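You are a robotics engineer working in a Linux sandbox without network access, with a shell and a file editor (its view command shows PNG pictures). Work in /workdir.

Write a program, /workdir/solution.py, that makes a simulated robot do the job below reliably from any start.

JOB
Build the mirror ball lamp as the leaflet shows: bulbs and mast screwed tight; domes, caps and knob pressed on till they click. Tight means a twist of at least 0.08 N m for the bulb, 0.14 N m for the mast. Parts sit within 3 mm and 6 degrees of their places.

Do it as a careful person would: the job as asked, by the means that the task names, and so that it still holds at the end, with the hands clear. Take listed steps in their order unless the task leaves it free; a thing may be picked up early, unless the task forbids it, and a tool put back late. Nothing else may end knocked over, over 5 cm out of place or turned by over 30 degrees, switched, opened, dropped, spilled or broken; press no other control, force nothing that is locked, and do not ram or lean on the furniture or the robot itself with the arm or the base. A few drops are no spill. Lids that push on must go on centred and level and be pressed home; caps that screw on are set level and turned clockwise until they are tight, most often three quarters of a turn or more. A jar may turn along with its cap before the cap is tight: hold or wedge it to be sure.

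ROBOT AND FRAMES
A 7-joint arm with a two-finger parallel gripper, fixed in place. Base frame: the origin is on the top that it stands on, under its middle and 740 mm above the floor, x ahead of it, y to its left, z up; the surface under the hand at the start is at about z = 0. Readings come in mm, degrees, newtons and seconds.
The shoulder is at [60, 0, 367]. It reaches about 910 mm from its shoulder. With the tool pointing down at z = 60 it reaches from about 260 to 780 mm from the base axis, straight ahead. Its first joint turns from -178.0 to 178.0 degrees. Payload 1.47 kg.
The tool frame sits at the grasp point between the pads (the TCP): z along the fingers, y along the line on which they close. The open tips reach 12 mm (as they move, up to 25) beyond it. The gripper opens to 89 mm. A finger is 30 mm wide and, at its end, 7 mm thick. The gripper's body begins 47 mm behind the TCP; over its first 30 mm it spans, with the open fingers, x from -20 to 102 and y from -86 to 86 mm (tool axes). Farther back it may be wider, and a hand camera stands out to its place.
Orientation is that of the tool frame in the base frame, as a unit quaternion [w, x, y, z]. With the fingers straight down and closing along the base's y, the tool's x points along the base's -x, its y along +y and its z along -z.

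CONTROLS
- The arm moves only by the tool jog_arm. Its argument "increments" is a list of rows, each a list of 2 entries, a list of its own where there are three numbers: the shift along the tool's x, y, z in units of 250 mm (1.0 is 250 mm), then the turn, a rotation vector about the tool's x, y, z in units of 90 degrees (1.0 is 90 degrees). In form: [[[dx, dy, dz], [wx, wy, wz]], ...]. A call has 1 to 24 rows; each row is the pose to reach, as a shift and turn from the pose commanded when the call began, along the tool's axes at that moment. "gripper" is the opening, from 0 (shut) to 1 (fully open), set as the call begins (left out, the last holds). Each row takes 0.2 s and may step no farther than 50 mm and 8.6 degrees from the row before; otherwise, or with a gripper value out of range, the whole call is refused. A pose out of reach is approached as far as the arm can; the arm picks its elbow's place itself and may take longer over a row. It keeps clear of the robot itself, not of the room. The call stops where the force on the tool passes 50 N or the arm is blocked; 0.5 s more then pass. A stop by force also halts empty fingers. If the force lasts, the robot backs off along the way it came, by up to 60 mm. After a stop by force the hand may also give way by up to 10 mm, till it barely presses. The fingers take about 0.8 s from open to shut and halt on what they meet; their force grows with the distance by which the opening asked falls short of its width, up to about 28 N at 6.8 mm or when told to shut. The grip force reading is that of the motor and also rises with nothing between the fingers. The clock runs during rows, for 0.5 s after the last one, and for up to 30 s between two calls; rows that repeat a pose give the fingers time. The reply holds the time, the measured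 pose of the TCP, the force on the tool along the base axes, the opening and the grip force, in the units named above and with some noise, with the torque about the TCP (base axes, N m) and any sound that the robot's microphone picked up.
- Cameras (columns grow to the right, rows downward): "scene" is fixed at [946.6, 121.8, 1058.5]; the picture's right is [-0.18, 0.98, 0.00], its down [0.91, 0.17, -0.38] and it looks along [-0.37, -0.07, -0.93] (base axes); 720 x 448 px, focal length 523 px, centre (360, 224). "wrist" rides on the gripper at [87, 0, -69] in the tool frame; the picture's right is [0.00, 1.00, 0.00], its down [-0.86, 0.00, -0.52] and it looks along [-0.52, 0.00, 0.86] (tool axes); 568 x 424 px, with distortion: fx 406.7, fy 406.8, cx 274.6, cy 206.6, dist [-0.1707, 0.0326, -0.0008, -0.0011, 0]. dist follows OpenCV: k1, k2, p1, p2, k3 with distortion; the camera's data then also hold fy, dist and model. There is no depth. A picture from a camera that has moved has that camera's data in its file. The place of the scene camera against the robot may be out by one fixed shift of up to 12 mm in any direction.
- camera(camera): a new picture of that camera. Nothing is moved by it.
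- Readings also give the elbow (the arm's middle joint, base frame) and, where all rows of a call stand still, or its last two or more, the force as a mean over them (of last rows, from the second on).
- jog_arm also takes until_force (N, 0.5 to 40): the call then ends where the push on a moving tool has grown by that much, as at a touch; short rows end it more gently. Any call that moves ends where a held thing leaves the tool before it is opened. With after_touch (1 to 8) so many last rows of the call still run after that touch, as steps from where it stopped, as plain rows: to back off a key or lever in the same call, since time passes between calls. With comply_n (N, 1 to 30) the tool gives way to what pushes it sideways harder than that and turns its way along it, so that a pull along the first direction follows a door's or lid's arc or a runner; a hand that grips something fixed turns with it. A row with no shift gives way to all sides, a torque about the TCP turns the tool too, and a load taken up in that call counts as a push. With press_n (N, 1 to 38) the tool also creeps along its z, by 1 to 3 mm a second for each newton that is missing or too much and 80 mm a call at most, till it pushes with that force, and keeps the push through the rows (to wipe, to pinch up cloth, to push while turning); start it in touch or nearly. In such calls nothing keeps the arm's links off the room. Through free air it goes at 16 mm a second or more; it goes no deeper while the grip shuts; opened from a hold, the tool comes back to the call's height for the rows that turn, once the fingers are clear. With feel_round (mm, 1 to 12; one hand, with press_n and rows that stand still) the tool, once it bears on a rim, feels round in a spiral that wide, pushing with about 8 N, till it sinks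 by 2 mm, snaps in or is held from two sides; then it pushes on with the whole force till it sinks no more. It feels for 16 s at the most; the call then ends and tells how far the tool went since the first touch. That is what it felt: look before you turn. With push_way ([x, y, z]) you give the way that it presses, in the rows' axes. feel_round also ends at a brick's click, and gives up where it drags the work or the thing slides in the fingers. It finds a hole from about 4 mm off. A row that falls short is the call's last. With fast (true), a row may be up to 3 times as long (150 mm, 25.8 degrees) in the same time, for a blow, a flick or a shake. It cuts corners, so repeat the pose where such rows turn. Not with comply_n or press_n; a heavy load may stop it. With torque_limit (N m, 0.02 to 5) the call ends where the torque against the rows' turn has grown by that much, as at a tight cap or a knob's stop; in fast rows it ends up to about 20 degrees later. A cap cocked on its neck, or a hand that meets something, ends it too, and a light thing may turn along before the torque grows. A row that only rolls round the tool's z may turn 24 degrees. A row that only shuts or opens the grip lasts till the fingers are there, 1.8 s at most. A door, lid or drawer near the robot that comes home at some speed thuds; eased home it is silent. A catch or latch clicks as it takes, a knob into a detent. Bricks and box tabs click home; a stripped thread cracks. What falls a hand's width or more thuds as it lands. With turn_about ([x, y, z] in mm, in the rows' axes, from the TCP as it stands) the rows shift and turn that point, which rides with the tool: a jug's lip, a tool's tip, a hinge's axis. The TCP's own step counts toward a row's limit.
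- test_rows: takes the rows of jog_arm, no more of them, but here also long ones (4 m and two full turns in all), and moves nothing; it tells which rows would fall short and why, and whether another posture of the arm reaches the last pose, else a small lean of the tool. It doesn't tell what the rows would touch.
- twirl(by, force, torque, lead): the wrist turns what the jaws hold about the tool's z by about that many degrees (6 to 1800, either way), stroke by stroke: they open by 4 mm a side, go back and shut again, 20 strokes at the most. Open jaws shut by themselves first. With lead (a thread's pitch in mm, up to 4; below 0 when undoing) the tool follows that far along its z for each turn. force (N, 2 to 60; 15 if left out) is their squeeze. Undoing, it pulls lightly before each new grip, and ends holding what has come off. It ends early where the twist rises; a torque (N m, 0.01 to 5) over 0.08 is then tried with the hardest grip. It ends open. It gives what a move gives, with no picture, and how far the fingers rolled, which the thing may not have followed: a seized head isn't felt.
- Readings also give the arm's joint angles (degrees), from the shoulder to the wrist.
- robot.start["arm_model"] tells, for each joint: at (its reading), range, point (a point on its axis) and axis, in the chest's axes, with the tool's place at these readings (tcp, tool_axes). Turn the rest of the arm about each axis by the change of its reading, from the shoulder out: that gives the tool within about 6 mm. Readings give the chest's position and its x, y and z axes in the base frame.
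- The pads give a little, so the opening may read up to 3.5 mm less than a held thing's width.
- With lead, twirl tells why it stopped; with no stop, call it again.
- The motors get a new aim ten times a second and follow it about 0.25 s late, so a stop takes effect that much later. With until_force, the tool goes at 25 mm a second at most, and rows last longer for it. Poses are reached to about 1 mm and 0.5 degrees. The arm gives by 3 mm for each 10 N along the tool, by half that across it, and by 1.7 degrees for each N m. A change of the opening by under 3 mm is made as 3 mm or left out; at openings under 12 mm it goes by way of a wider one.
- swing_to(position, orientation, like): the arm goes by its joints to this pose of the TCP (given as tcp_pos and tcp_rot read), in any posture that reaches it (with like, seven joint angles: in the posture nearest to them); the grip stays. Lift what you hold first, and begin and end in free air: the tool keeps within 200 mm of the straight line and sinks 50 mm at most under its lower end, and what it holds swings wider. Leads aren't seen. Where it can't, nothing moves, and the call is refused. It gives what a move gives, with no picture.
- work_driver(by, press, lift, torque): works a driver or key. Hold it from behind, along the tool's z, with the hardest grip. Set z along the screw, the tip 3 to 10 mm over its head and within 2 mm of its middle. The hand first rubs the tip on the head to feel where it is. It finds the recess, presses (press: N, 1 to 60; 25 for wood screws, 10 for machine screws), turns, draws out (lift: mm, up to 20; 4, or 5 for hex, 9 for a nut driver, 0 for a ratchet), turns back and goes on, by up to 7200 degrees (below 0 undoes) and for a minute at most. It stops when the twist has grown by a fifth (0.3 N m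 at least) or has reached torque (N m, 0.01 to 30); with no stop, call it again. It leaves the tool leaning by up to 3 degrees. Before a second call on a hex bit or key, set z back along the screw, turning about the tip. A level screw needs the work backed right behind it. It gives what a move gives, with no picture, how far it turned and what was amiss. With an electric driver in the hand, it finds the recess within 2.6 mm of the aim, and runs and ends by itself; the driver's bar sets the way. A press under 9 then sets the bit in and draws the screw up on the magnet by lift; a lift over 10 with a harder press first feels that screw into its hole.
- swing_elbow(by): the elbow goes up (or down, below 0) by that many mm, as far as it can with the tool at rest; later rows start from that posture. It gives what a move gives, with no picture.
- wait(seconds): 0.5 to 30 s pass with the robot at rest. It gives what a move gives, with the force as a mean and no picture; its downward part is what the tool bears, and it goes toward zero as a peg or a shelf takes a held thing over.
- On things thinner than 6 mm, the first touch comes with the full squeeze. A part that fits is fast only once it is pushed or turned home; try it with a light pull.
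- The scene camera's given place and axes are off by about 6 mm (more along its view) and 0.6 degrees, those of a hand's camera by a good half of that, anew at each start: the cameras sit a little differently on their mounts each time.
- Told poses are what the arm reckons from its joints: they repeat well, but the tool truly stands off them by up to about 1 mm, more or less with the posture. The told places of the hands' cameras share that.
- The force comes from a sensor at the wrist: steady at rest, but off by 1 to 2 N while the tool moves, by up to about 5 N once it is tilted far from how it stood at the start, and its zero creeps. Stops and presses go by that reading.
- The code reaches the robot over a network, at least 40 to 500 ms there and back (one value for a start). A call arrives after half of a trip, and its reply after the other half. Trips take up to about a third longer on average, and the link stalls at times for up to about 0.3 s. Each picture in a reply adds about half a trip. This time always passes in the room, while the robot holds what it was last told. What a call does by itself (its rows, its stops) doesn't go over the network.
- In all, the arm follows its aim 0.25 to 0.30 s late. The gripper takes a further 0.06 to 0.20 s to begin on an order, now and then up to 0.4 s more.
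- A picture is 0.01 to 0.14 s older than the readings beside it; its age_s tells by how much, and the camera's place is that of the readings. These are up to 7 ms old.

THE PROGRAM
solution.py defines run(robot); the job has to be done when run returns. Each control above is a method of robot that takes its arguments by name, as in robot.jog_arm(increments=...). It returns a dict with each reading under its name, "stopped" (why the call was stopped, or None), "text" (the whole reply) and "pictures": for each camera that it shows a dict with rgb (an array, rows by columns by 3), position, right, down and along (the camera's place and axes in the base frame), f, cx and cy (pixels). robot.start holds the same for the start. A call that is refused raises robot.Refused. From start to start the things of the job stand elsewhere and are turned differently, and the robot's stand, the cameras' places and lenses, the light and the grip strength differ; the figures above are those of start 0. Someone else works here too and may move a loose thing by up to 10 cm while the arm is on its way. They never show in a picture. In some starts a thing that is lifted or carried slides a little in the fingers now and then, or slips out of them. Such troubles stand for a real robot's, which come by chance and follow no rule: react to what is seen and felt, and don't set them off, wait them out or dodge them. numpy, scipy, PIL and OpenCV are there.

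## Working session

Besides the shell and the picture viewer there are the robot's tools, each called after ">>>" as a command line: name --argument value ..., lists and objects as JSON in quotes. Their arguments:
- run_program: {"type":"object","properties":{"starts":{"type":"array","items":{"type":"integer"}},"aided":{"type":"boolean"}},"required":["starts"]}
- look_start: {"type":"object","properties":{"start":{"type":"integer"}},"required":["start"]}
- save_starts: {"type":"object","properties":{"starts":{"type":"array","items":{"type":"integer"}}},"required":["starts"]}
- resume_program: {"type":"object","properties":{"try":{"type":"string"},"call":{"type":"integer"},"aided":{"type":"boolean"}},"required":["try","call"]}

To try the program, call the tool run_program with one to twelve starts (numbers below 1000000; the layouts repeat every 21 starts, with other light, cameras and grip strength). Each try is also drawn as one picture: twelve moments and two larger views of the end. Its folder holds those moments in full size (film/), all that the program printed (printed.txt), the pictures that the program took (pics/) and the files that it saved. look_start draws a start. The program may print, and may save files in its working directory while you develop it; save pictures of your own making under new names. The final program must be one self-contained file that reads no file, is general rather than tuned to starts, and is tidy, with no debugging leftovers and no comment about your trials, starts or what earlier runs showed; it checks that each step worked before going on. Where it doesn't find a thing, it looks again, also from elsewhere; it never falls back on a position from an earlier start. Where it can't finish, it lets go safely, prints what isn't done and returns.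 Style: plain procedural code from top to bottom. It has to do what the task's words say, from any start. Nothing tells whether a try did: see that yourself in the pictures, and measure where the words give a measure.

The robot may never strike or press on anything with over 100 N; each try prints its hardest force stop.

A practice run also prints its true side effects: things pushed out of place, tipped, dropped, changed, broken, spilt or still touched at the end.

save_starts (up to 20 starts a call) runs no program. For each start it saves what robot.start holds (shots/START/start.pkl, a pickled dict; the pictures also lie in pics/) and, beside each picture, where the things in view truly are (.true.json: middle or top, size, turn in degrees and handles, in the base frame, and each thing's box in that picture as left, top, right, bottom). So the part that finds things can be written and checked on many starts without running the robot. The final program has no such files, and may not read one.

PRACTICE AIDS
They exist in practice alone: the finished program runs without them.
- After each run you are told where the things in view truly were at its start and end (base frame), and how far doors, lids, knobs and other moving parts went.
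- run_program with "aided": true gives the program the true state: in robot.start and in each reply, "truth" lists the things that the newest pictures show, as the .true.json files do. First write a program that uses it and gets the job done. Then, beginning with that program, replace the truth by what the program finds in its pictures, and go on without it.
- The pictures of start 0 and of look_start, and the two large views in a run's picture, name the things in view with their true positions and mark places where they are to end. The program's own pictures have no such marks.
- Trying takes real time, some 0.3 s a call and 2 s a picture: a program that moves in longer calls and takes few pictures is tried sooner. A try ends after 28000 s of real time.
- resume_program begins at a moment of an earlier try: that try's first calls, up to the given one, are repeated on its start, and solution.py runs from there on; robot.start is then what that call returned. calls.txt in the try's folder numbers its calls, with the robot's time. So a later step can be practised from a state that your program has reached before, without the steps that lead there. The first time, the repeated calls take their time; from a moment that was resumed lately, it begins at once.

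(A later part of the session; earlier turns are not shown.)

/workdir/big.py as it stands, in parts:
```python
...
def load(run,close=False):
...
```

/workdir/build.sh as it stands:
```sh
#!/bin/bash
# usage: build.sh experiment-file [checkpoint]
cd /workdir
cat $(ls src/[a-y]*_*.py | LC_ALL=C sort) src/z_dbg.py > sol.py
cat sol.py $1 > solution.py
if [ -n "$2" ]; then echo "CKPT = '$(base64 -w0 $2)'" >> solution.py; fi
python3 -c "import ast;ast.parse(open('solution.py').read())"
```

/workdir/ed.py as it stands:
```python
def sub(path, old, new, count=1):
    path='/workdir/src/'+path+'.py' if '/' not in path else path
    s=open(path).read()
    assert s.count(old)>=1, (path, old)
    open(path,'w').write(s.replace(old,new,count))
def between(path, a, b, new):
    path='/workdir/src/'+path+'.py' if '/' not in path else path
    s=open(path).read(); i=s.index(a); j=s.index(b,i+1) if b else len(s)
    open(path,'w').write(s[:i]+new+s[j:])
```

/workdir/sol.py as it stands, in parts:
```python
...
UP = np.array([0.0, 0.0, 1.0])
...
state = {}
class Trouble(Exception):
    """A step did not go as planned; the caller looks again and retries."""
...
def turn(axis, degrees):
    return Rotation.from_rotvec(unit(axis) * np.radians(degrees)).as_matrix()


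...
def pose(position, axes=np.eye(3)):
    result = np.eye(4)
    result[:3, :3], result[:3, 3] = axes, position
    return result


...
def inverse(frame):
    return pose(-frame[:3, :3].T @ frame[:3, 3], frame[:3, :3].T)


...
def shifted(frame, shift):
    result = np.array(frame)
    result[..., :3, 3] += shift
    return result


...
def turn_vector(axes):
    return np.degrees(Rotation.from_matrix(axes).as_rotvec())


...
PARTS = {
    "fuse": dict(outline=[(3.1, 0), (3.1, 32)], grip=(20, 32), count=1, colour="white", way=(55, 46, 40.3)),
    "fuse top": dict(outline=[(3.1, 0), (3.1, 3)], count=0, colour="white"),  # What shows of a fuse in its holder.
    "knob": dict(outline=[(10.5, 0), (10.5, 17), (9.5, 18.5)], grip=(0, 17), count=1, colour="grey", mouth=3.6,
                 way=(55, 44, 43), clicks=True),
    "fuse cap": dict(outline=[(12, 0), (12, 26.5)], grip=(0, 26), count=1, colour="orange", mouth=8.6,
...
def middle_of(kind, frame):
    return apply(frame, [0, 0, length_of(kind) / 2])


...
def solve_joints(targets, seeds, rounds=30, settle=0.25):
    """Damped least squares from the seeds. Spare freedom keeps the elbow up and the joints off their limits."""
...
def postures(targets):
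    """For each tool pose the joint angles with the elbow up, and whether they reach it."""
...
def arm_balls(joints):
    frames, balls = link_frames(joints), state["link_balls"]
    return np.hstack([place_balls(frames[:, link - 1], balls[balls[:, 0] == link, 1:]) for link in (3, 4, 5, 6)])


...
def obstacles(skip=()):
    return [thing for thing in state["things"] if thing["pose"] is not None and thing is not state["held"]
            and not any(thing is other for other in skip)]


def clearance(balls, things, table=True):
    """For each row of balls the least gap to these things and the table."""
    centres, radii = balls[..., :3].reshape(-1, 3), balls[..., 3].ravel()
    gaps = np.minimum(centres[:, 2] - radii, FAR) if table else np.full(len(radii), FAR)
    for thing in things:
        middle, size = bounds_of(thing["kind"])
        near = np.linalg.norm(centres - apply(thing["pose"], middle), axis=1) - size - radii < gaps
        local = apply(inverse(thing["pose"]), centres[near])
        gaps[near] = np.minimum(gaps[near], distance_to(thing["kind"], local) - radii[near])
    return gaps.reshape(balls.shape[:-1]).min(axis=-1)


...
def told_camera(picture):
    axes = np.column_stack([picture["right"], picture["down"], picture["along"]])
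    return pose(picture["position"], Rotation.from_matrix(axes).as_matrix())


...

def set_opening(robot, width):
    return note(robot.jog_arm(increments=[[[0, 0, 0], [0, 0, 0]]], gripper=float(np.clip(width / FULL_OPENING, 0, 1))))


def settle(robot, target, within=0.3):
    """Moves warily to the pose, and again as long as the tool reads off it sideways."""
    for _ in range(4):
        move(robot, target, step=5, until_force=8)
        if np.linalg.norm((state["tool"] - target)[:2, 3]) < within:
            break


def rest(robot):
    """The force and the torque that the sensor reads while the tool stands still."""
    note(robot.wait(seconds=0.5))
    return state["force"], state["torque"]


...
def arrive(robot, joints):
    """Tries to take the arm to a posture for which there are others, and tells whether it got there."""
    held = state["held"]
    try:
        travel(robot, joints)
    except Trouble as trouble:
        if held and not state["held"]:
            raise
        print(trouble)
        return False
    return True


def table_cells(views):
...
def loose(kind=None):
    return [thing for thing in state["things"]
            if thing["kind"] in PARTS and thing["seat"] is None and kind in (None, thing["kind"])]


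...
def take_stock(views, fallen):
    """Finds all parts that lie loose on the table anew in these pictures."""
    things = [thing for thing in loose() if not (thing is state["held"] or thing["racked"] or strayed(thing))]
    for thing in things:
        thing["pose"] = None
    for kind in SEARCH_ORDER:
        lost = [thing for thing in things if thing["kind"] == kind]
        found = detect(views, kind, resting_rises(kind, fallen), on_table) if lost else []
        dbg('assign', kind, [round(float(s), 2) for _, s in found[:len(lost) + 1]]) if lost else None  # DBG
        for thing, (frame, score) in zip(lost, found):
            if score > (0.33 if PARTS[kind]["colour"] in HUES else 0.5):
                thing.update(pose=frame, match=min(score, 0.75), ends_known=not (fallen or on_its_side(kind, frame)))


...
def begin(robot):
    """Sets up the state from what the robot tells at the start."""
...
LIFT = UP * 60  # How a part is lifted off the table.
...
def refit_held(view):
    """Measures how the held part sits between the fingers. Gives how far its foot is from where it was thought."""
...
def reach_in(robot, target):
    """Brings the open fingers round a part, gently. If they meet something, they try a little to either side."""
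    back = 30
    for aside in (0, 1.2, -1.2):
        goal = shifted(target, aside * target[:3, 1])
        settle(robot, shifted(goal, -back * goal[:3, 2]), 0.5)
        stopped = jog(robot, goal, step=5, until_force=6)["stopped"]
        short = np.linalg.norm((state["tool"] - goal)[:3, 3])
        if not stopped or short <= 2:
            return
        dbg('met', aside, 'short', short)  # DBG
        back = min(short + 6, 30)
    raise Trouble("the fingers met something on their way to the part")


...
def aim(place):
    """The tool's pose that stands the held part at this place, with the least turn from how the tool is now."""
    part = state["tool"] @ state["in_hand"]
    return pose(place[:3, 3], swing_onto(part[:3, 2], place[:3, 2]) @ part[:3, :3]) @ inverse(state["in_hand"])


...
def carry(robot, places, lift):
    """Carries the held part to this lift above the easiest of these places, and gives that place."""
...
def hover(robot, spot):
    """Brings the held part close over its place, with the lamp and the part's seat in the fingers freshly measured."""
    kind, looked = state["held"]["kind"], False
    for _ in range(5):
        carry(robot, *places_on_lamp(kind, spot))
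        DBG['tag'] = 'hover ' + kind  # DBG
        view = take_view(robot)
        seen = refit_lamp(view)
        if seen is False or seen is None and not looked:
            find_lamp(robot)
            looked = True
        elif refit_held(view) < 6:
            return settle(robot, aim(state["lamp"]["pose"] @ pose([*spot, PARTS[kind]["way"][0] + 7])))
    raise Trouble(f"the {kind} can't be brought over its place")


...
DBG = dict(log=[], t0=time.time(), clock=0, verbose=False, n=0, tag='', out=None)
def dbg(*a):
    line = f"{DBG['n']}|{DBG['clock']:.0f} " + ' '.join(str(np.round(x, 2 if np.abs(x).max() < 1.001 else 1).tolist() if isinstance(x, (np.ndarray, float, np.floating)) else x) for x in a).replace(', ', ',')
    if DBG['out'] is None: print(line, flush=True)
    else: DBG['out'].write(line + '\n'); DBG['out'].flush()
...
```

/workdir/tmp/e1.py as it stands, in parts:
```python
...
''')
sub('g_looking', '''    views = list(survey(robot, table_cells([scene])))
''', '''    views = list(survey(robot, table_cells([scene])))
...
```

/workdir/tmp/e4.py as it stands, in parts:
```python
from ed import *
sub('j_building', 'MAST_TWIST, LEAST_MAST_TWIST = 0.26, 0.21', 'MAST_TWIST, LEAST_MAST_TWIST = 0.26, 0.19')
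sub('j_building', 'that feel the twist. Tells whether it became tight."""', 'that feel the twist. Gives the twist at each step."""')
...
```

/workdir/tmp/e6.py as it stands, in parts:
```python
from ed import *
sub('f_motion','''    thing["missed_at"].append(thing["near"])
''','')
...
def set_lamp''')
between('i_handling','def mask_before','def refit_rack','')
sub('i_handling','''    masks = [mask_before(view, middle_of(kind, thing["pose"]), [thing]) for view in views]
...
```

```bash
cd /workdir; export PYTHONPATH=.:$PYTHONPATH; python3 - <<'E'
from ed import *
sub('f_motion', '''def set_opening(robot, width):''', '''def has_room(target):
    """Whether the arm's links, whose touch the wrist does not feel, stay clear on a short move to this pose."""
    end = solve_joints(target[None], state["joints"][None], rounds=12, settle=0)[0][0]
    dbg('room', clearance(arm_balls(np.linspace(state["joints"], end, 6)[1:]), obstacles()), 'turn', np.linalg.norm(turn_vector(state["tool"][:3, :3].T @ target[:3, :3]))) if clearance(arm_balls(np.linspace(state["joints"], end, 6)[1:]), obstacles()).min() < 20 else None  # DBG
    return clearance(arm_balls(np.linspace(state["joints"], end, 6)[1:]), obstacles()).min() > 6


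def set_opening(robot, width):''')
sub('i_handling', '''    back = 30
    for aside''', '''    if not has_room(target):
        raise Trouble("the arm has no room to reach the part as it lies")
    back = 30
    for aside''')
sub('i_handling', '''        print(trouble)
    unloaded = rest(robot)[0]
''', '''        print(trouble)
    if not has_room(aim(place)):
        place = carry(robot, places, LIFT)
    unloaded = rest(robot)[0]
''')
sub('j_building', '''    kind, looked = state["held"]["kind"], False
''', '''    kind, looked = state["held"]["kind"], False
    meets, low, _ = PARTS[kind]["way"]
''')
sub('j_building', '''        elif refit_held(view) < 6:
            return settle(robot, aim(state["lamp"]["pose"] @ pose([*spot, PARTS[kind]["way"][0] + 7])))''', '''        elif refit_held(view) < 6 and has_room(aim(state["lamp"]["pose"] @ pose([*spot, low]))):
            return settle(robot, aim(state["lamp"]["pose"] @ pose([*spot, meets + 7])))''')
sub('g_looking', '''    """Finds all parts that lie loose on the table anew in these pictures."""''', '''    """Finds all parts that lie loose on the table anew in these pictures, or else notes where to look for them."""''')
sub('g_looking', '''    for thing in things:
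        thing["pose"] = None
''', '''    for thing in things:
        thing.update(pose=None, near=state["lamp"]["pose"][:3, 3])
''')
sub('g_looking', '''        for thing, (frame, score) in zip(lost, found):
''', '''        for thing, (frame, score) in zip(lost, found):
            thing["near"] = middle_of(kind, frame)
''')
E
python3 final.py tmp/f.py; ./build.sh empty.py; cat rep.py | head -40
```

```text
unused: ['run']
long: [] lines 2521
"""rep.py RUN: short report of each start's dbg.txt"""
import sys,glob,re
for d in sorted(glob.glob(f'/workdir/runs/{sys.argv[1]}_start*')):
    try: L=open(d+'/dbg.txt').read().splitlines()
    except OSError: print(d,'no dbg'); continue
    print('##',d.split('/')[-1],L[-1][:40])
    for l in L:
        if re.search(r'TROUBLE|DROP| sweep |thud|crack|refused [012]|force passed|blocked|leant|leans',l): print('  ',l[:150])
    a=[re.findall(r'assign (.*) \[(.*)\]',l)[0] for l in L if ' assign ' in l][:12]
    print('   det',' '.join(k[:4]+':'+(v.split(',')[3 if k in('bulb','reflector') and v.count(',')>2 else 0]) for k,v in a), 'felt',sum(' felt ' in l for l in L))
    p=open(d+'/printed.txt').read().strip().splitlines()
    print('   printed:',[x[:70] for x in p if not any(x.split(': ')[-1] in l for l in L if 'TROUBLE' in l)][-6:])
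```

>>> run_program --starts '[248,236,214,241,253,254]'

```text
start 248: the program ran to its end; ended at 1702 s after 910 calls; force stops 0; side effects: none; picture: runs/053_start248/film.png
truly, at the start (base frame, mm): lamp base middle [389.0, 106.0, 33.0], turned 45.0 degrees; reflector middle [231.0, -45.0, 8.0], turned 63.0 degrees; reflector middle [225.0, -233.0, 8.0], turned -173.0 degrees; reflector middle [310.0, -311.0, 8.0], turned -151.0 degrees; reflector middle [299.0, -183.0, 8.0], turned 65.0 degrees; fuse middle [586.0, 73.0, 21.0], turned 45.0 degrees; collar middle [584.0, 373.0, 7.0], turned -1.0 degrees; mirror ball middle [763.0, 281.0, 45.0], turned 112.0 degrees; bulb middle [314.0, -73.0, 13.0], turned 20.0 degrees; red dome middle [275.0, 209.0, 25.0], turned 167.0 degrees; bulb middle [395.0, -191.0, 13.0], turned 52.0 degrees; yellow dome middle [434.0, 307.0, 25.0], turned 165.0 degrees; bulb middle [483.0, -143.0, 13.0], turned -133.0 degrees; green dome middle [146.0, -157.0, 25.0], turned 176.0 degrees; bulb middle [511.0, 241.0, 13.0], turned -20.0 degrees; blue dome middle [212.0, 40.0, 25.0], turned -137.0 degrees
truly, at the end (base frame, mm): lamp base middle [388.0, 107.0, 33.0], turned 45.0 degrees; mirror ball middle [388.0, 106.0, 150.0], turned 82.0 degrees; red dome middle [377.0, 18.0, 78.0], turned -61.0 degrees; yellow dome middle [477.0, 117.0, 78.0], turned -45.0 degrees; green dome middle [399.0, 195.0, 78.0], turned 79.0 degrees; blue dome middle [300.0, 96.0, 78.0], turned 63.0 degrees; fuse cap middle [340.0, 155.0, 62.0], turned 142.0 degrees; speed knob middle [436.0, 58.0, 53.0], turned -106.0 degrees; mast middle [388.0, 107.0, 128.0], turned -33.0 degrees; tip cap middle [388.0, 107.0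, 205.0], turned 12.0 degrees; bulb rack middle [504.0, -11.0, 9.0], turned 45.0 degrees; leaflet middle [191.0, 418.0, 133.0], turned 34.0 degrees
The lamp is built.

start 236: the program ran to its end; ended at 1794 s after 851 calls; force stops 0; side effects: none; picture: runs/053_start236/film.png
truly, at the start (base frame, mm): lamp base middle [460.0, 177.0, 33.0], turned 45.0 degrees; reflector middle [416.0, -124.0, 8.0], turned 109.0 degrees; reflector middle [261.0, -23.0, 8.0], turned 139.0 degrees; reflector middle [332.0, -44.0, 8.0], turned 54.0 degrees; fuse middle [680.0, 116.0, 21.0], turned 45.0 degrees; collar middle [609.0, 462.0, 7.0], turned 53.0 degrees; mirror ball middle [772.0, 381.0, 45.0], turned 57.0 degrees; red dome middle [250.0, 139.0, 38.0], turned 29.0 degrees; bulb middle [455.0, -19.0, 13.0], turned -32.0 degrees; yellow dome middle [561.0, 368.0, 25.0], turned -148.0 degrees; bulb middle [699.0, 203.0, 13.0], turned 116.0 degrees; green dome middle [335.0, 54.0, 25.0], turned -136.0 degrees; bulb middle [635.0, 295.0, 13.0], turned 35.0 degrees; blue dome middle [335.0, -240.0, 25.0], turned 44.0 degrees; fuse cap middle [824.0, 234.0, 14.0], turned -87.0 degrees; speed knob middle [797.0, 190.0, 10.0], turned -25.0 degrees
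truly, at the end (base frame, mm): lamp base middle [459.0, 177.0, 33.0], turned 45.0 degrees; mirror ball middle [459.0, 177.0, 150.0], turned -98.0 degrees; red dome middle [448.0, 88.0, 78.0], turned -47.0 degrees; yellow dome middle [547.0, 187.0, 78.0], turned -72.0 degrees; green dome middle [470.0, 265.0, 78.0], turned 101.0 degrees; blue dome middle [371.0, 166.0, 78.0], turned 74.0 degrees; fuse cap middle [411.0, 225.0, 62.0], turned -178.0 degrees; speed knob middle [507.0, 128.0, 53.0], turned -55.0 degrees; mast middle [459.0, 177.0, 128.0], turned -46.0 degrees; tip cap middle [459.0, 177.0, 205.0], turned -87.0 degrees; leaflet middle [283.0, 411.0, 133.0], turned 44.0 degrees
bulb: the bulb lies otherwise than it seemed
The lamp is built.

start 214: the program ran to its end; ended at 1727 s after 908 calls; force stops 0; side effects: none; picture: runs/053_start214/film.png
truly, at the start (base frame, mm): lamp base middle [456.0, 80.0, 33.0], turned 150.0 degrees; reflector middle [409.0, -203.0, 8.0], turned 40.0 degrees; reflector middle [337.0, -268.0, 8.0], turned 39.0 degrees; reflector middle [392.0, -300.0, 8.0], turned -29.0 degrees; reflector middle [236.0, -355.0, 8.0], turned -155.0 degrees; fuse middle [665.0, -7.0, 21.0], turned 45.0 degrees; collar middle [752.0, 60.0, 7.0], turned 141.0 degrees; mirror ball middle [620.0, 191.0, 45.0], turned -130.0 degrees; bulb middle [265.0, -133.0, 13.0], turned 41.0 degrees; red dome middle [260.0, 22.0, 25.0], turned -146.0 degrees; bulb middle [723.0, -27.0, 13.0], turned -52.0 degrees; yellow dome middle [739.0, 304.0, 25.0], turned -104.0 degrees; bulb middle [669.0, 113.0, 13.0], turned 35.0 degrees; green dome middle [210.0, -64.0, 38.0], turned 43.0 degrees; bulb middle [590.0, -189.0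, 11.0], turned -45.0 degrees; blue dome middle [356.0, -71.0, 38.0], turned 21.0 degrees
truly, at the end (base frame, mm): lamp base middle [456.0, 79.0, 33.0], turned 150.0 degrees; mirror ball middle [456.0, 79.0, 150.0], turned -144.0 degrees; red dome middle [544.0, 92.0, 78.0], turned 101.0 degrees; yellow dome middle [423.0, 162.0, 78.0], turned 44.0 degrees; green dome middle [368.0, 66.0, 78.0], turned 179.0 degrees; blue dome middle [489.0, -3.0, 78.0], turned 21.0 degrees; fuse cap middle [422.0, 20.0, 62.0], turned 124.0 degrees; speed knob middle [490.0, 138.0, 53.0], turned -148.0 degrees; mast middle [456.0, 79.0, 128.0], turned 74.0 degrees; tip cap middle [456.0, 79.0, 205.0], turned 162.0 degrees; leaflet middle [268.0, 282.0, 133.0], turned 47.0 degrees
The lamp is built.

start 241: the program ran to its end; ended at 1746 s after 969 calls; force stops 0; side effects: none; picture: runs/053_start241/film.png
truly, at the start (base frame, mm): lamp base middle [318.0, -389.0, 33.0], turned -45.0 degrees; reflector middle [40.0, -400.0, 8.0], turned 82.0 degrees; reflector middle [110.0, -211.0, 8.0], turned 3.0 degrees; reflector middle [62.0, -281.0, 8.0], turned 120.0 degrees; reflector middle [-2.0, -327.0, 8.0], turned -101.0 degrees; fuse middle [276.0, -594.0, 21.0], turned -45.0 degrees; collar middle [186.0, -598.0, 7.0], turned 44.0 degrees; mirror ball middle [519.0, -438.0, 45.0], turned 151.0 degrees; bulb middle [286.0, -548.0, 13.0], turned 44.0 degrees; red dome middle [283.0, -196.0, 25.0], turned 113.0 degrees; bulb middle [73.0, -470.0, 13.0], turned -150.0 degrees; yellow dome middle [489.0, -556.0, 25.0], turned -141.0 degrees; bulb middle [146.0, -342.0, 13.0], turned -148.0 degrees; bulb middle [383.0, -579.0, 13.0], turned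 79.0 degrees; blue dome middle [181.0, -126.0, 25.0], turned 93.0 degrees; fuse cap middle [451.0, -731.0, 14.0], turned 30.0 degrees
truly, at the end (base frame, mm): lamp base middle [319.0, -389.0, 33.0], turned -45.0 degrees; mirror ball middle [319.0, -389.0, 150.0], turned 106.0 degrees; red dome middle [231.0, -378.0, 78.0], turned -148.0 degrees; yellow dome middle [329.0, -477.0, 78.0], turned -150.0 degrees; green dome middle [407.0, -400.0, 78.0], turned 115.0 degrees; blue dome middle [309.0, -300.0, 78.0], turned 5.0 degrees; fuse cap middle [367.0, -341.0, 62.0], turned -75.0 degrees; speed knob middle [271.0, -437.0, 53.0], turned 133.0 degrees; tip cap middle [319.0, -389.0, 205.0], turned -25.0 degrees; leaflet middle [525.0, -192.0, 133.0], turned -48.0 degrees; bulb rack middle [192.0, -511.0, 9.0], turned -44.0 degrees
bulb: there is no way to take the bulb
The lamp is built.

start 253: the program ran to its end; ended at 1770 s after 940 calls; force stops 0; side effects: none; picture: runs/053_start253/film.png
truly, at the start (base frame, mm): lamp base middle [495.0, 141.0, 33.0], turned 45.0 degrees; reflector middle [456.0, -49.0, 8.0], turned -56.0 degrees; reflector middle [423.0, -232.0, 8.0], turned -168.0 degrees; reflector middle [279.0, -179.0, 8.0], turned 39.0 degrees; reflector middle [399.0, -120.0, 8.0], turned 15.0 degrees; fuse middle [700.0, 99.0, 21.0], turned 45.0 degrees; collar middle [664.0, 250.0, 7.0], turned -150.0 degrees; mirror ball middle [688.0, 491.0, 45.0], turned -78.0 degrees; bulb middle [592.0, -70.0, 13.0], turned -24.0 degrees; red dome middle [320.0, 94.0, 38.0], turned 48.0 degrees; bulb middle [687.0, 170.0, 13.0], turned -4.0 degrees; yellow dome middle [801.0, 225.0, 25.0], turned 9.0 degrees;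 bulb middle [496.0, -175.0, 13.0], turned -27.0 degrees; green dome middle [301.0, -93.0, 38.0], turned 25.0 degrees; bulb middle [593.0, 258.0, 13.0], turned 27.0 degrees; blue dome middle [381.0, 13.0, 25.0], turned -106.0 degrees
truly, at the end (base frame, mm): lamp base middle [494.0, 141.0, 33.0], turned 45.0 degrees; mirror ball middle [494.0, 141.0, 150.0], turned 28.0 degrees; red dome middle [484.0, 53.0, 78.0], turned 18.0 degrees; yellow dome middle [583.0, 152.0, 78.0], turned -71.0 degrees; green dome middle [505.0, 230.0, 78.0], turned 111.0 degrees; blue dome middle [406.0, 131.0, 78.0], turned 89.0 degrees; fuse cap middle [446.0, 189.0, 62.0], turned 75.0 degrees; speed knob middle [543.0, 93.0, 53.0], turned -178.0 degrees; mast middle [494.0, 141.0, 128.0], turned -56.0 degrees; tip cap middle [494.0, 141.0, 205.0], turned -106.0 degrees; bulb rack middle [617.0, 16.0, 9.0], turned 45.0 degrees
knob: the fingers did not close on the knob
The lamp is built.

start 254: the program ran to its end; ended at 1608 s after 907 calls; force stops 0; side effects: none; picture: runs/053_start254/film.png
truly, at the start (base frame, mm): lamp base middle [479.0, 188.0, 33.0], turned -139.0 degrees; reflector middle [268.0, -84.0, 8.0], turned -116.0 degrees; reflector middle [515.0, 18.0, 8.0], turned 159.0 degrees; reflector middle [245.0, 26.0, 8.0], turned -62.0 degrees; reflector middle [438.0, -238.0, 8.0], turned -11.0 degrees; fuse middle [627.0, 6.0, 21.0], turned 50.0 degrees; collar middle [672.0, 313.0, 7.0], turned 132.0 degrees; mirror ball middle [711.0, 227.0, 45.0], turned 37.0 degrees; bulb middle [454.0, -20.0, 13.0], turned -154.0 degrees; red dome middle [240.0, -215.0, 25.0], turned -72.0 degrees; bulb middle [717.0, 41.0, 13.0],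 turned -77.0 degrees; yellow dome middle [575.0, 360.0, 25.0], turned -77.0 degrees; bulb middle [595.0, 83.0, 13.0], turned -4.0 degrees; green dome middle [381.0, -98.0, 25.0], turned -11.0 degrees; bulb middle [650.0, 106.0, 13.0], turned 31.0 degrees; blue dome middle [326.0, -12.0, 25.0], turned -7.0 degrees
truly, at the end (base frame, mm): lamp base middle [479.0, 187.0, 33.0], turned -140.0 degrees; collar middle [479.0, 187.0, 99.0], turned 138.0 degrees; mirror ball middle [478.0, 187.0, 150.0], turned 92.0 degrees; red dome middle [496.0, 275.0, 78.0], turned 99.0 degrees; yellow dome middle [390.0, 184.0, 78.0], turned 69.0 degrees; green dome middle [461.0, 100.0, 78.0], turned -66.0 degrees; blue dome middle [568.0, 191.0, 78.0], turned -65.0 degrees; fuse cap middle [523.0, 136.0, 62.0], turned 153.0 degrees; speed knob middle [435.0, 239.0, 53.0], turned 1.0 degrees; mast middle [479.0, 187.0, 128.0], turned -86.0 degrees; tip cap middle [479.0, 187.0, 205.0], turned 155.0 degrees; leaflet middle [267.0, 339.0, 133.0], turned 54.0 degrees
The lamp is built.
```

```bash
cd /workdir; export PYTHONPATH=.:$PYTHONPATH; python3 rep.py 053; grep -h " room " runs/053_*/dbg.txt | cut -c1-120 | sort -t'[' -k2 -n | head -30; grep -h -A8 "before 0" runs/053_start{248,236,214}/dbg.txt | cut -c1-150; grep -B14 -A12 "TROUBLE" runs/053_start241/dbg.txt | cut -c1-170
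```

```text
## 053_start214 906|1724 checkpoint end
   det blue:0.48 gree:0.43 yell:0.63 red :0.58 ball:0.62 fuse:0.85 coll:0.88 top :0.96 mast:0.59 bulb:0.82 refl:0.76 knob:0.83 felt 3
   printed: ['The lamp is built.']
## 053_start236 849|1791 checkpoint end
   385|866 TROUBLE the bulb lies otherwise than it seemed
   det blue:0.5 gree:0.59 yell:0.46 red :0.54 ball:0.77 fuse:0.84 coll:0.4 top :0.89 mast:0.69 bulb:0.8 refl:0.7 knob:0.87 felt 5
   printed: ['The lamp is built.']
## 053_start241 967|1744 checkpoint end
   423|790 TROUBLE there is no way to take the bulb
   det blue:0.66 gree:0.61 yell:0.57 red :0.71 ball:0.62 fuse:0.87 coll:0.91 top :0.92 mast:0.73 bulb:0.52 refl:0.77 knob:0.87 felt 9
   printed: ['The lamp is built.']
## 053_start248 908|1700 checkpoint end
   det blue:0.7 gree:0.69 yell:0.62 red :0.77 ball:0.71 fuse:0.85 coll:0.84 top :0.92 mast:0.45 bulb:0.78 refl:0.77 knob:0.8 felt 2
   printed: ['The lamp is built.']
## 053_start253 938|1767 checkpoint end
   68|146 TROUBLE the fingers did not close on the knob
   det blue:0.66 gree:0.6 yell:0.69 red :0.81 ball:0.66 fuse:0.9 coll:0.86 top :0.96 mast:0.66 bulb:0.78 refl:0.8 knob:0.83 felt 0
   printed: ['The lamp is built.']
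## 053_start254 905|1606 checkpoint end
   det blue:0.51 gree:0.72 yell:0.9 red :0.8 ball:0.68 fuse:0.89 coll:0.91 top :0.95 mast:0.6 bulb:0.82 refl:0.77 knob:0.86 felt 1
   printed: ['The lamp is built.']
36|64 checkpoint before 0 fuse
40|98 assign mast [0.62] [627.7,330.8,10.6] err -
44|106 close mast 0.59 [628.4,330.6,10.5] err -
44|106 assign mast [0.12] [757.4,118.1,10.5] err -
46|108 lamp [-0.2,-0.16,-0.31] edges 0.87 share 1.0 1
50|116 assign mast [0.29] [469.2,66.7,50.8] err -
50|116 assign mast [0.28] [377.3,-30.5,50.8] err -
50|116 assign mast [0.27] [329.0,31.8,50.8] err -
73|159 assign mast [0.64] [627.6,331.0,10.6] err -
--
31|62 checkpoint before 0 fuse
31|62 ===== fuse c2.7/sl-0/tilt1/o18 689.0
34|97 rack [0.34,-0.01,0.54] [0.85,0.75,0.78]
34|97 fuse [-0.05,-0.06,-0.02] [0.6,0.31,1.0]
40|108 grip fuse 6.4 expected 6.2 F [0.3,0.0,0.3]
41|110 carry 0.82
50|120 lamp [-0.08,-0.13,0.11] edges 0.88 share 0.55 1
50|120 held fuse foot [0.57,-0.73,0.55] turn 0.21 [0.78,0.66,0.66,0.4,0.62,0.64,0.56,0.34] err -
58|133 down [0.3,67.0,39.8] [0.7,0.3,-0.3]
--
36|72 checkpoint before 0 fuse
36|72 ===== fuse c2.7/sl-0/tilt0/o18 665.5
39|106 rack [0.6,0.66,0.23] [0.88,0.76,0.55]
39|106 fuse [-0.53,-0.39,-0.15] [0.6,0.49,1.0]
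44|114 grip fuse 6.5 expected 6.2 F [-0.4,-0.7,0.0]
45|116 carry 0.86
53|124 lamp [0.02,-0.1,-0.21] edges 0.94 share 0.57 1
53|124 held fuse foot [-0.0,-0.31,0.23] turn 0.13 [0.73,0.67,0.61,0.4,0.6,0.63,0.35,0.36] err -
59|132    . z 98.4 F [-0.3,-0.4,0.5] T [0.01,0.03,0.0] w 6.5 {'stopped': 'row 6: touch'}
409|713    . z 97.2 F [-3.0,2.5,-1.7] T [0.05,-0.23,-0.6] w 25.7 {'stopped': 'row 8: it sank and bears again,or is held from two sides','the tool went since the first tou
410|714 felt [68.4,-54.0,55.7] [-0.3,0.3,2.9]
411|715    . z 97.2 F [-3.0,2.8,-0.6] T [0.07,-0.24,-0.6] w 25.7 {'stopped': 'row 4: touch'}
411|715 down [68.3,-53.9,55.7] [0.4,-0.3,0.6]
417|723 lamp [0.0,-0.12,0.44] edges 0.99 share 0.22 1
417|723 seated bulb [0.03,0.01,-0.04] [0.63,0.99,1.0] err -
421|788    . z 103.7 F [-0.1,-0.9,0.3] T [0.14,-0.03,-0.02] w 38.4 {'stopped': 'the twist at the wrist rose to the torque asked for','fingers rolled': 909.0,'strokes': 7}
421|788 twirled 5.1
423|790 lamp [-0.11,-0.34,0.06] edges 0.96 share 0.4 1
423|790 seated bulb [0.31,-0.25,0.05] [0.76,0.55,1.0] err -
423|790 checkpoint before 10 bulb
423|790 ===== bulb NONE 620.5
423|790 rearrange NONE None
423|790 rearrange NONE None
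423|790 TROUBLE there is no way to take the bulb
423|790 checkpoint trouble
427|805 assign bulb [0.8] [285.0,-550.0,13.5] err -
431|812 close bulb 0.83 [285.8,-549.3,13.5] err -
431|812 found bulb 0.83 [285.8,-549.3,13.5] err -
431|812 ===== bulb NONE 619.2
431|812 rearrange c6.3/sl90/tilt2/o14 (-8,0,14,57.8,0.0)
434|826 refit bulb [0.24,-0.1,-0.0] turn 1.3 score 0.82 of 0.75 err -
438|834 grip bulb 58.0 expected 57.8 F [-0.5,-0.9,0.4]
439|836 carry 0.8
448|844 held bulb foot [-0.28,-0.07,-0.17] turn 0.08 [0.47,0.31,0.31,0.35,0.19,0.19,0.15,0.15] err -
451|852    . z 27.2 F [-0.4,-1.4,1.2] T [0.16,-0.04,-0.01] w 58.0 {'stopped': 'row 15: touch'}
451|852 put bulb [-0.79,0.01,-0.01] [-0.4,-0.5,0.7]
```

```bash
cd /workdir; export PYTHONPATH=.:$PYTHONPATH; python3 - <<'E'
import json,pickle,numpy as np
from sol import *
st=pickle.load(open('shots/248/start.pkl','rb'))
class R: start=st
begin(R)
n,s=pickle.load(open(sorted(__import__('glob').glob('runs/053_start248/ckpt_*.pkl'),key=lambda f:int(f.split('_')[-1][:-4]))[-3],'rb'))
state.update(s)
print(n,state['done'],[t['kind'] for t in loose()])
for t in loose(): t['pose']=None
for p in (1008,1055):
    c=json.load(open(f'runs/051_start248/pics/{p}_wrist.json'))
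    tool=told_camera(c)@inverse(state['told_mount'])
    state['tool']=tool; state['joints']=postures(tool[None])[0][0]
    tgt=shifted(tool,80*tool[:3,2]); mid=tgt[:3,3]
    for yaw in (-30,-20,-10,0,10,20,30):
        t=pose(mid,turn(UP,yaw))@pose(-mid)@tgt
        print(p,yaw,has_room(t))
E
```

```text
845 17 ['ball', 'top cap']
1008 -30 True
1008 -20 True
1008 -10 True
0|0 room [24.6,19.9,18.9,20.1,19.1] turn 0.0
1008 0 True
0|0 room [17.7,6.8,2.1,3.5,8.8] turn 10.0
1008 10 False
0|0 room [11.2,-2.4,-1.2,1.9,1.0] turn 20.0
1008 20 False
0|0 room [6.3,-1.3,4.5,8.5,1.6] turn 30.0
1008 30 False
0|0 room [74.6,49.2,25.0,2.0,-22.1] turn 30.0
1055 -30 False
0|0 room [80.0,71.2,54.6,35.6,13.4] turn 20.0
1055 -20 True
1055 -10 True
1055 0 True
0|0 room [76.8,62.5,46.0,27.4,10.0] turn 10.0
1055 10 True
0|0 room [68.9,47.2,27.5,12.0,-0.3] turn 20.0
1055 20 False
0|0 room [61.6,34.3,13.7,7.0,-7.6] turn 30.0
1055 30 False
```

```bash
cd /workdir; python3 final.py; cp solution.py bak/final_054.py; rm -rf bak/src_054; cp -r src bak/src_054; diff bak/final_050.py solution.py
```

```text
unused: ['run']
long: [] lines 2521
1148a1149,1154
> def has_room(target):
>     """Whether the arm's links, whose touch the wrist does not feel, stay clear on a short move to this pose."""
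>     end = solve_joints(target[None], state["joints"][None], rounds=12, settle=0)[0][0]
>     return clearance(arm_balls(np.linspace(state["joints"], end, 6)[1:]), obstacles()).min() > 6
> 
> 
1473c1479
<     """Finds all parts that lie loose on the table anew in these pictures."""
---
>     """Finds all parts that lie loose on the table anew in these pictures, or else notes where to look for them."""
1476c1482
<         thing["pose"] = None
---
>         thing.update(pose=None, near=state["lamp"]["pose"][:3, 3])
1480a1487
>             thing["near"] = middle_of(kind, frame)
1974a1982,1983
>     if not has_room(target):
>         raise Trouble("the arm has no room to reach the part as it lies")
2074a2084,2085
>     if not has_room(aim(place)):
>         place = carry(robot, places, LIFT)
2338a2350
>     meets, low, _ = PARTS[kind]["way"]
2346,2347c2358,2359
<         elif refit_held(view) < 6:
<             return settle(robot, aim(state["lamp"]["pose"] @ pose([*spot, PARTS[kind]["way"][0] + 7])))
---
>         elif refit_held(view) < 6 and has_room(aim(state["lamp"]["pose"] @ pose([*spot, low]))):
>             return settle(robot, aim(state["lamp"]["pose"] @ pose([*spot, meets + 7])))
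```

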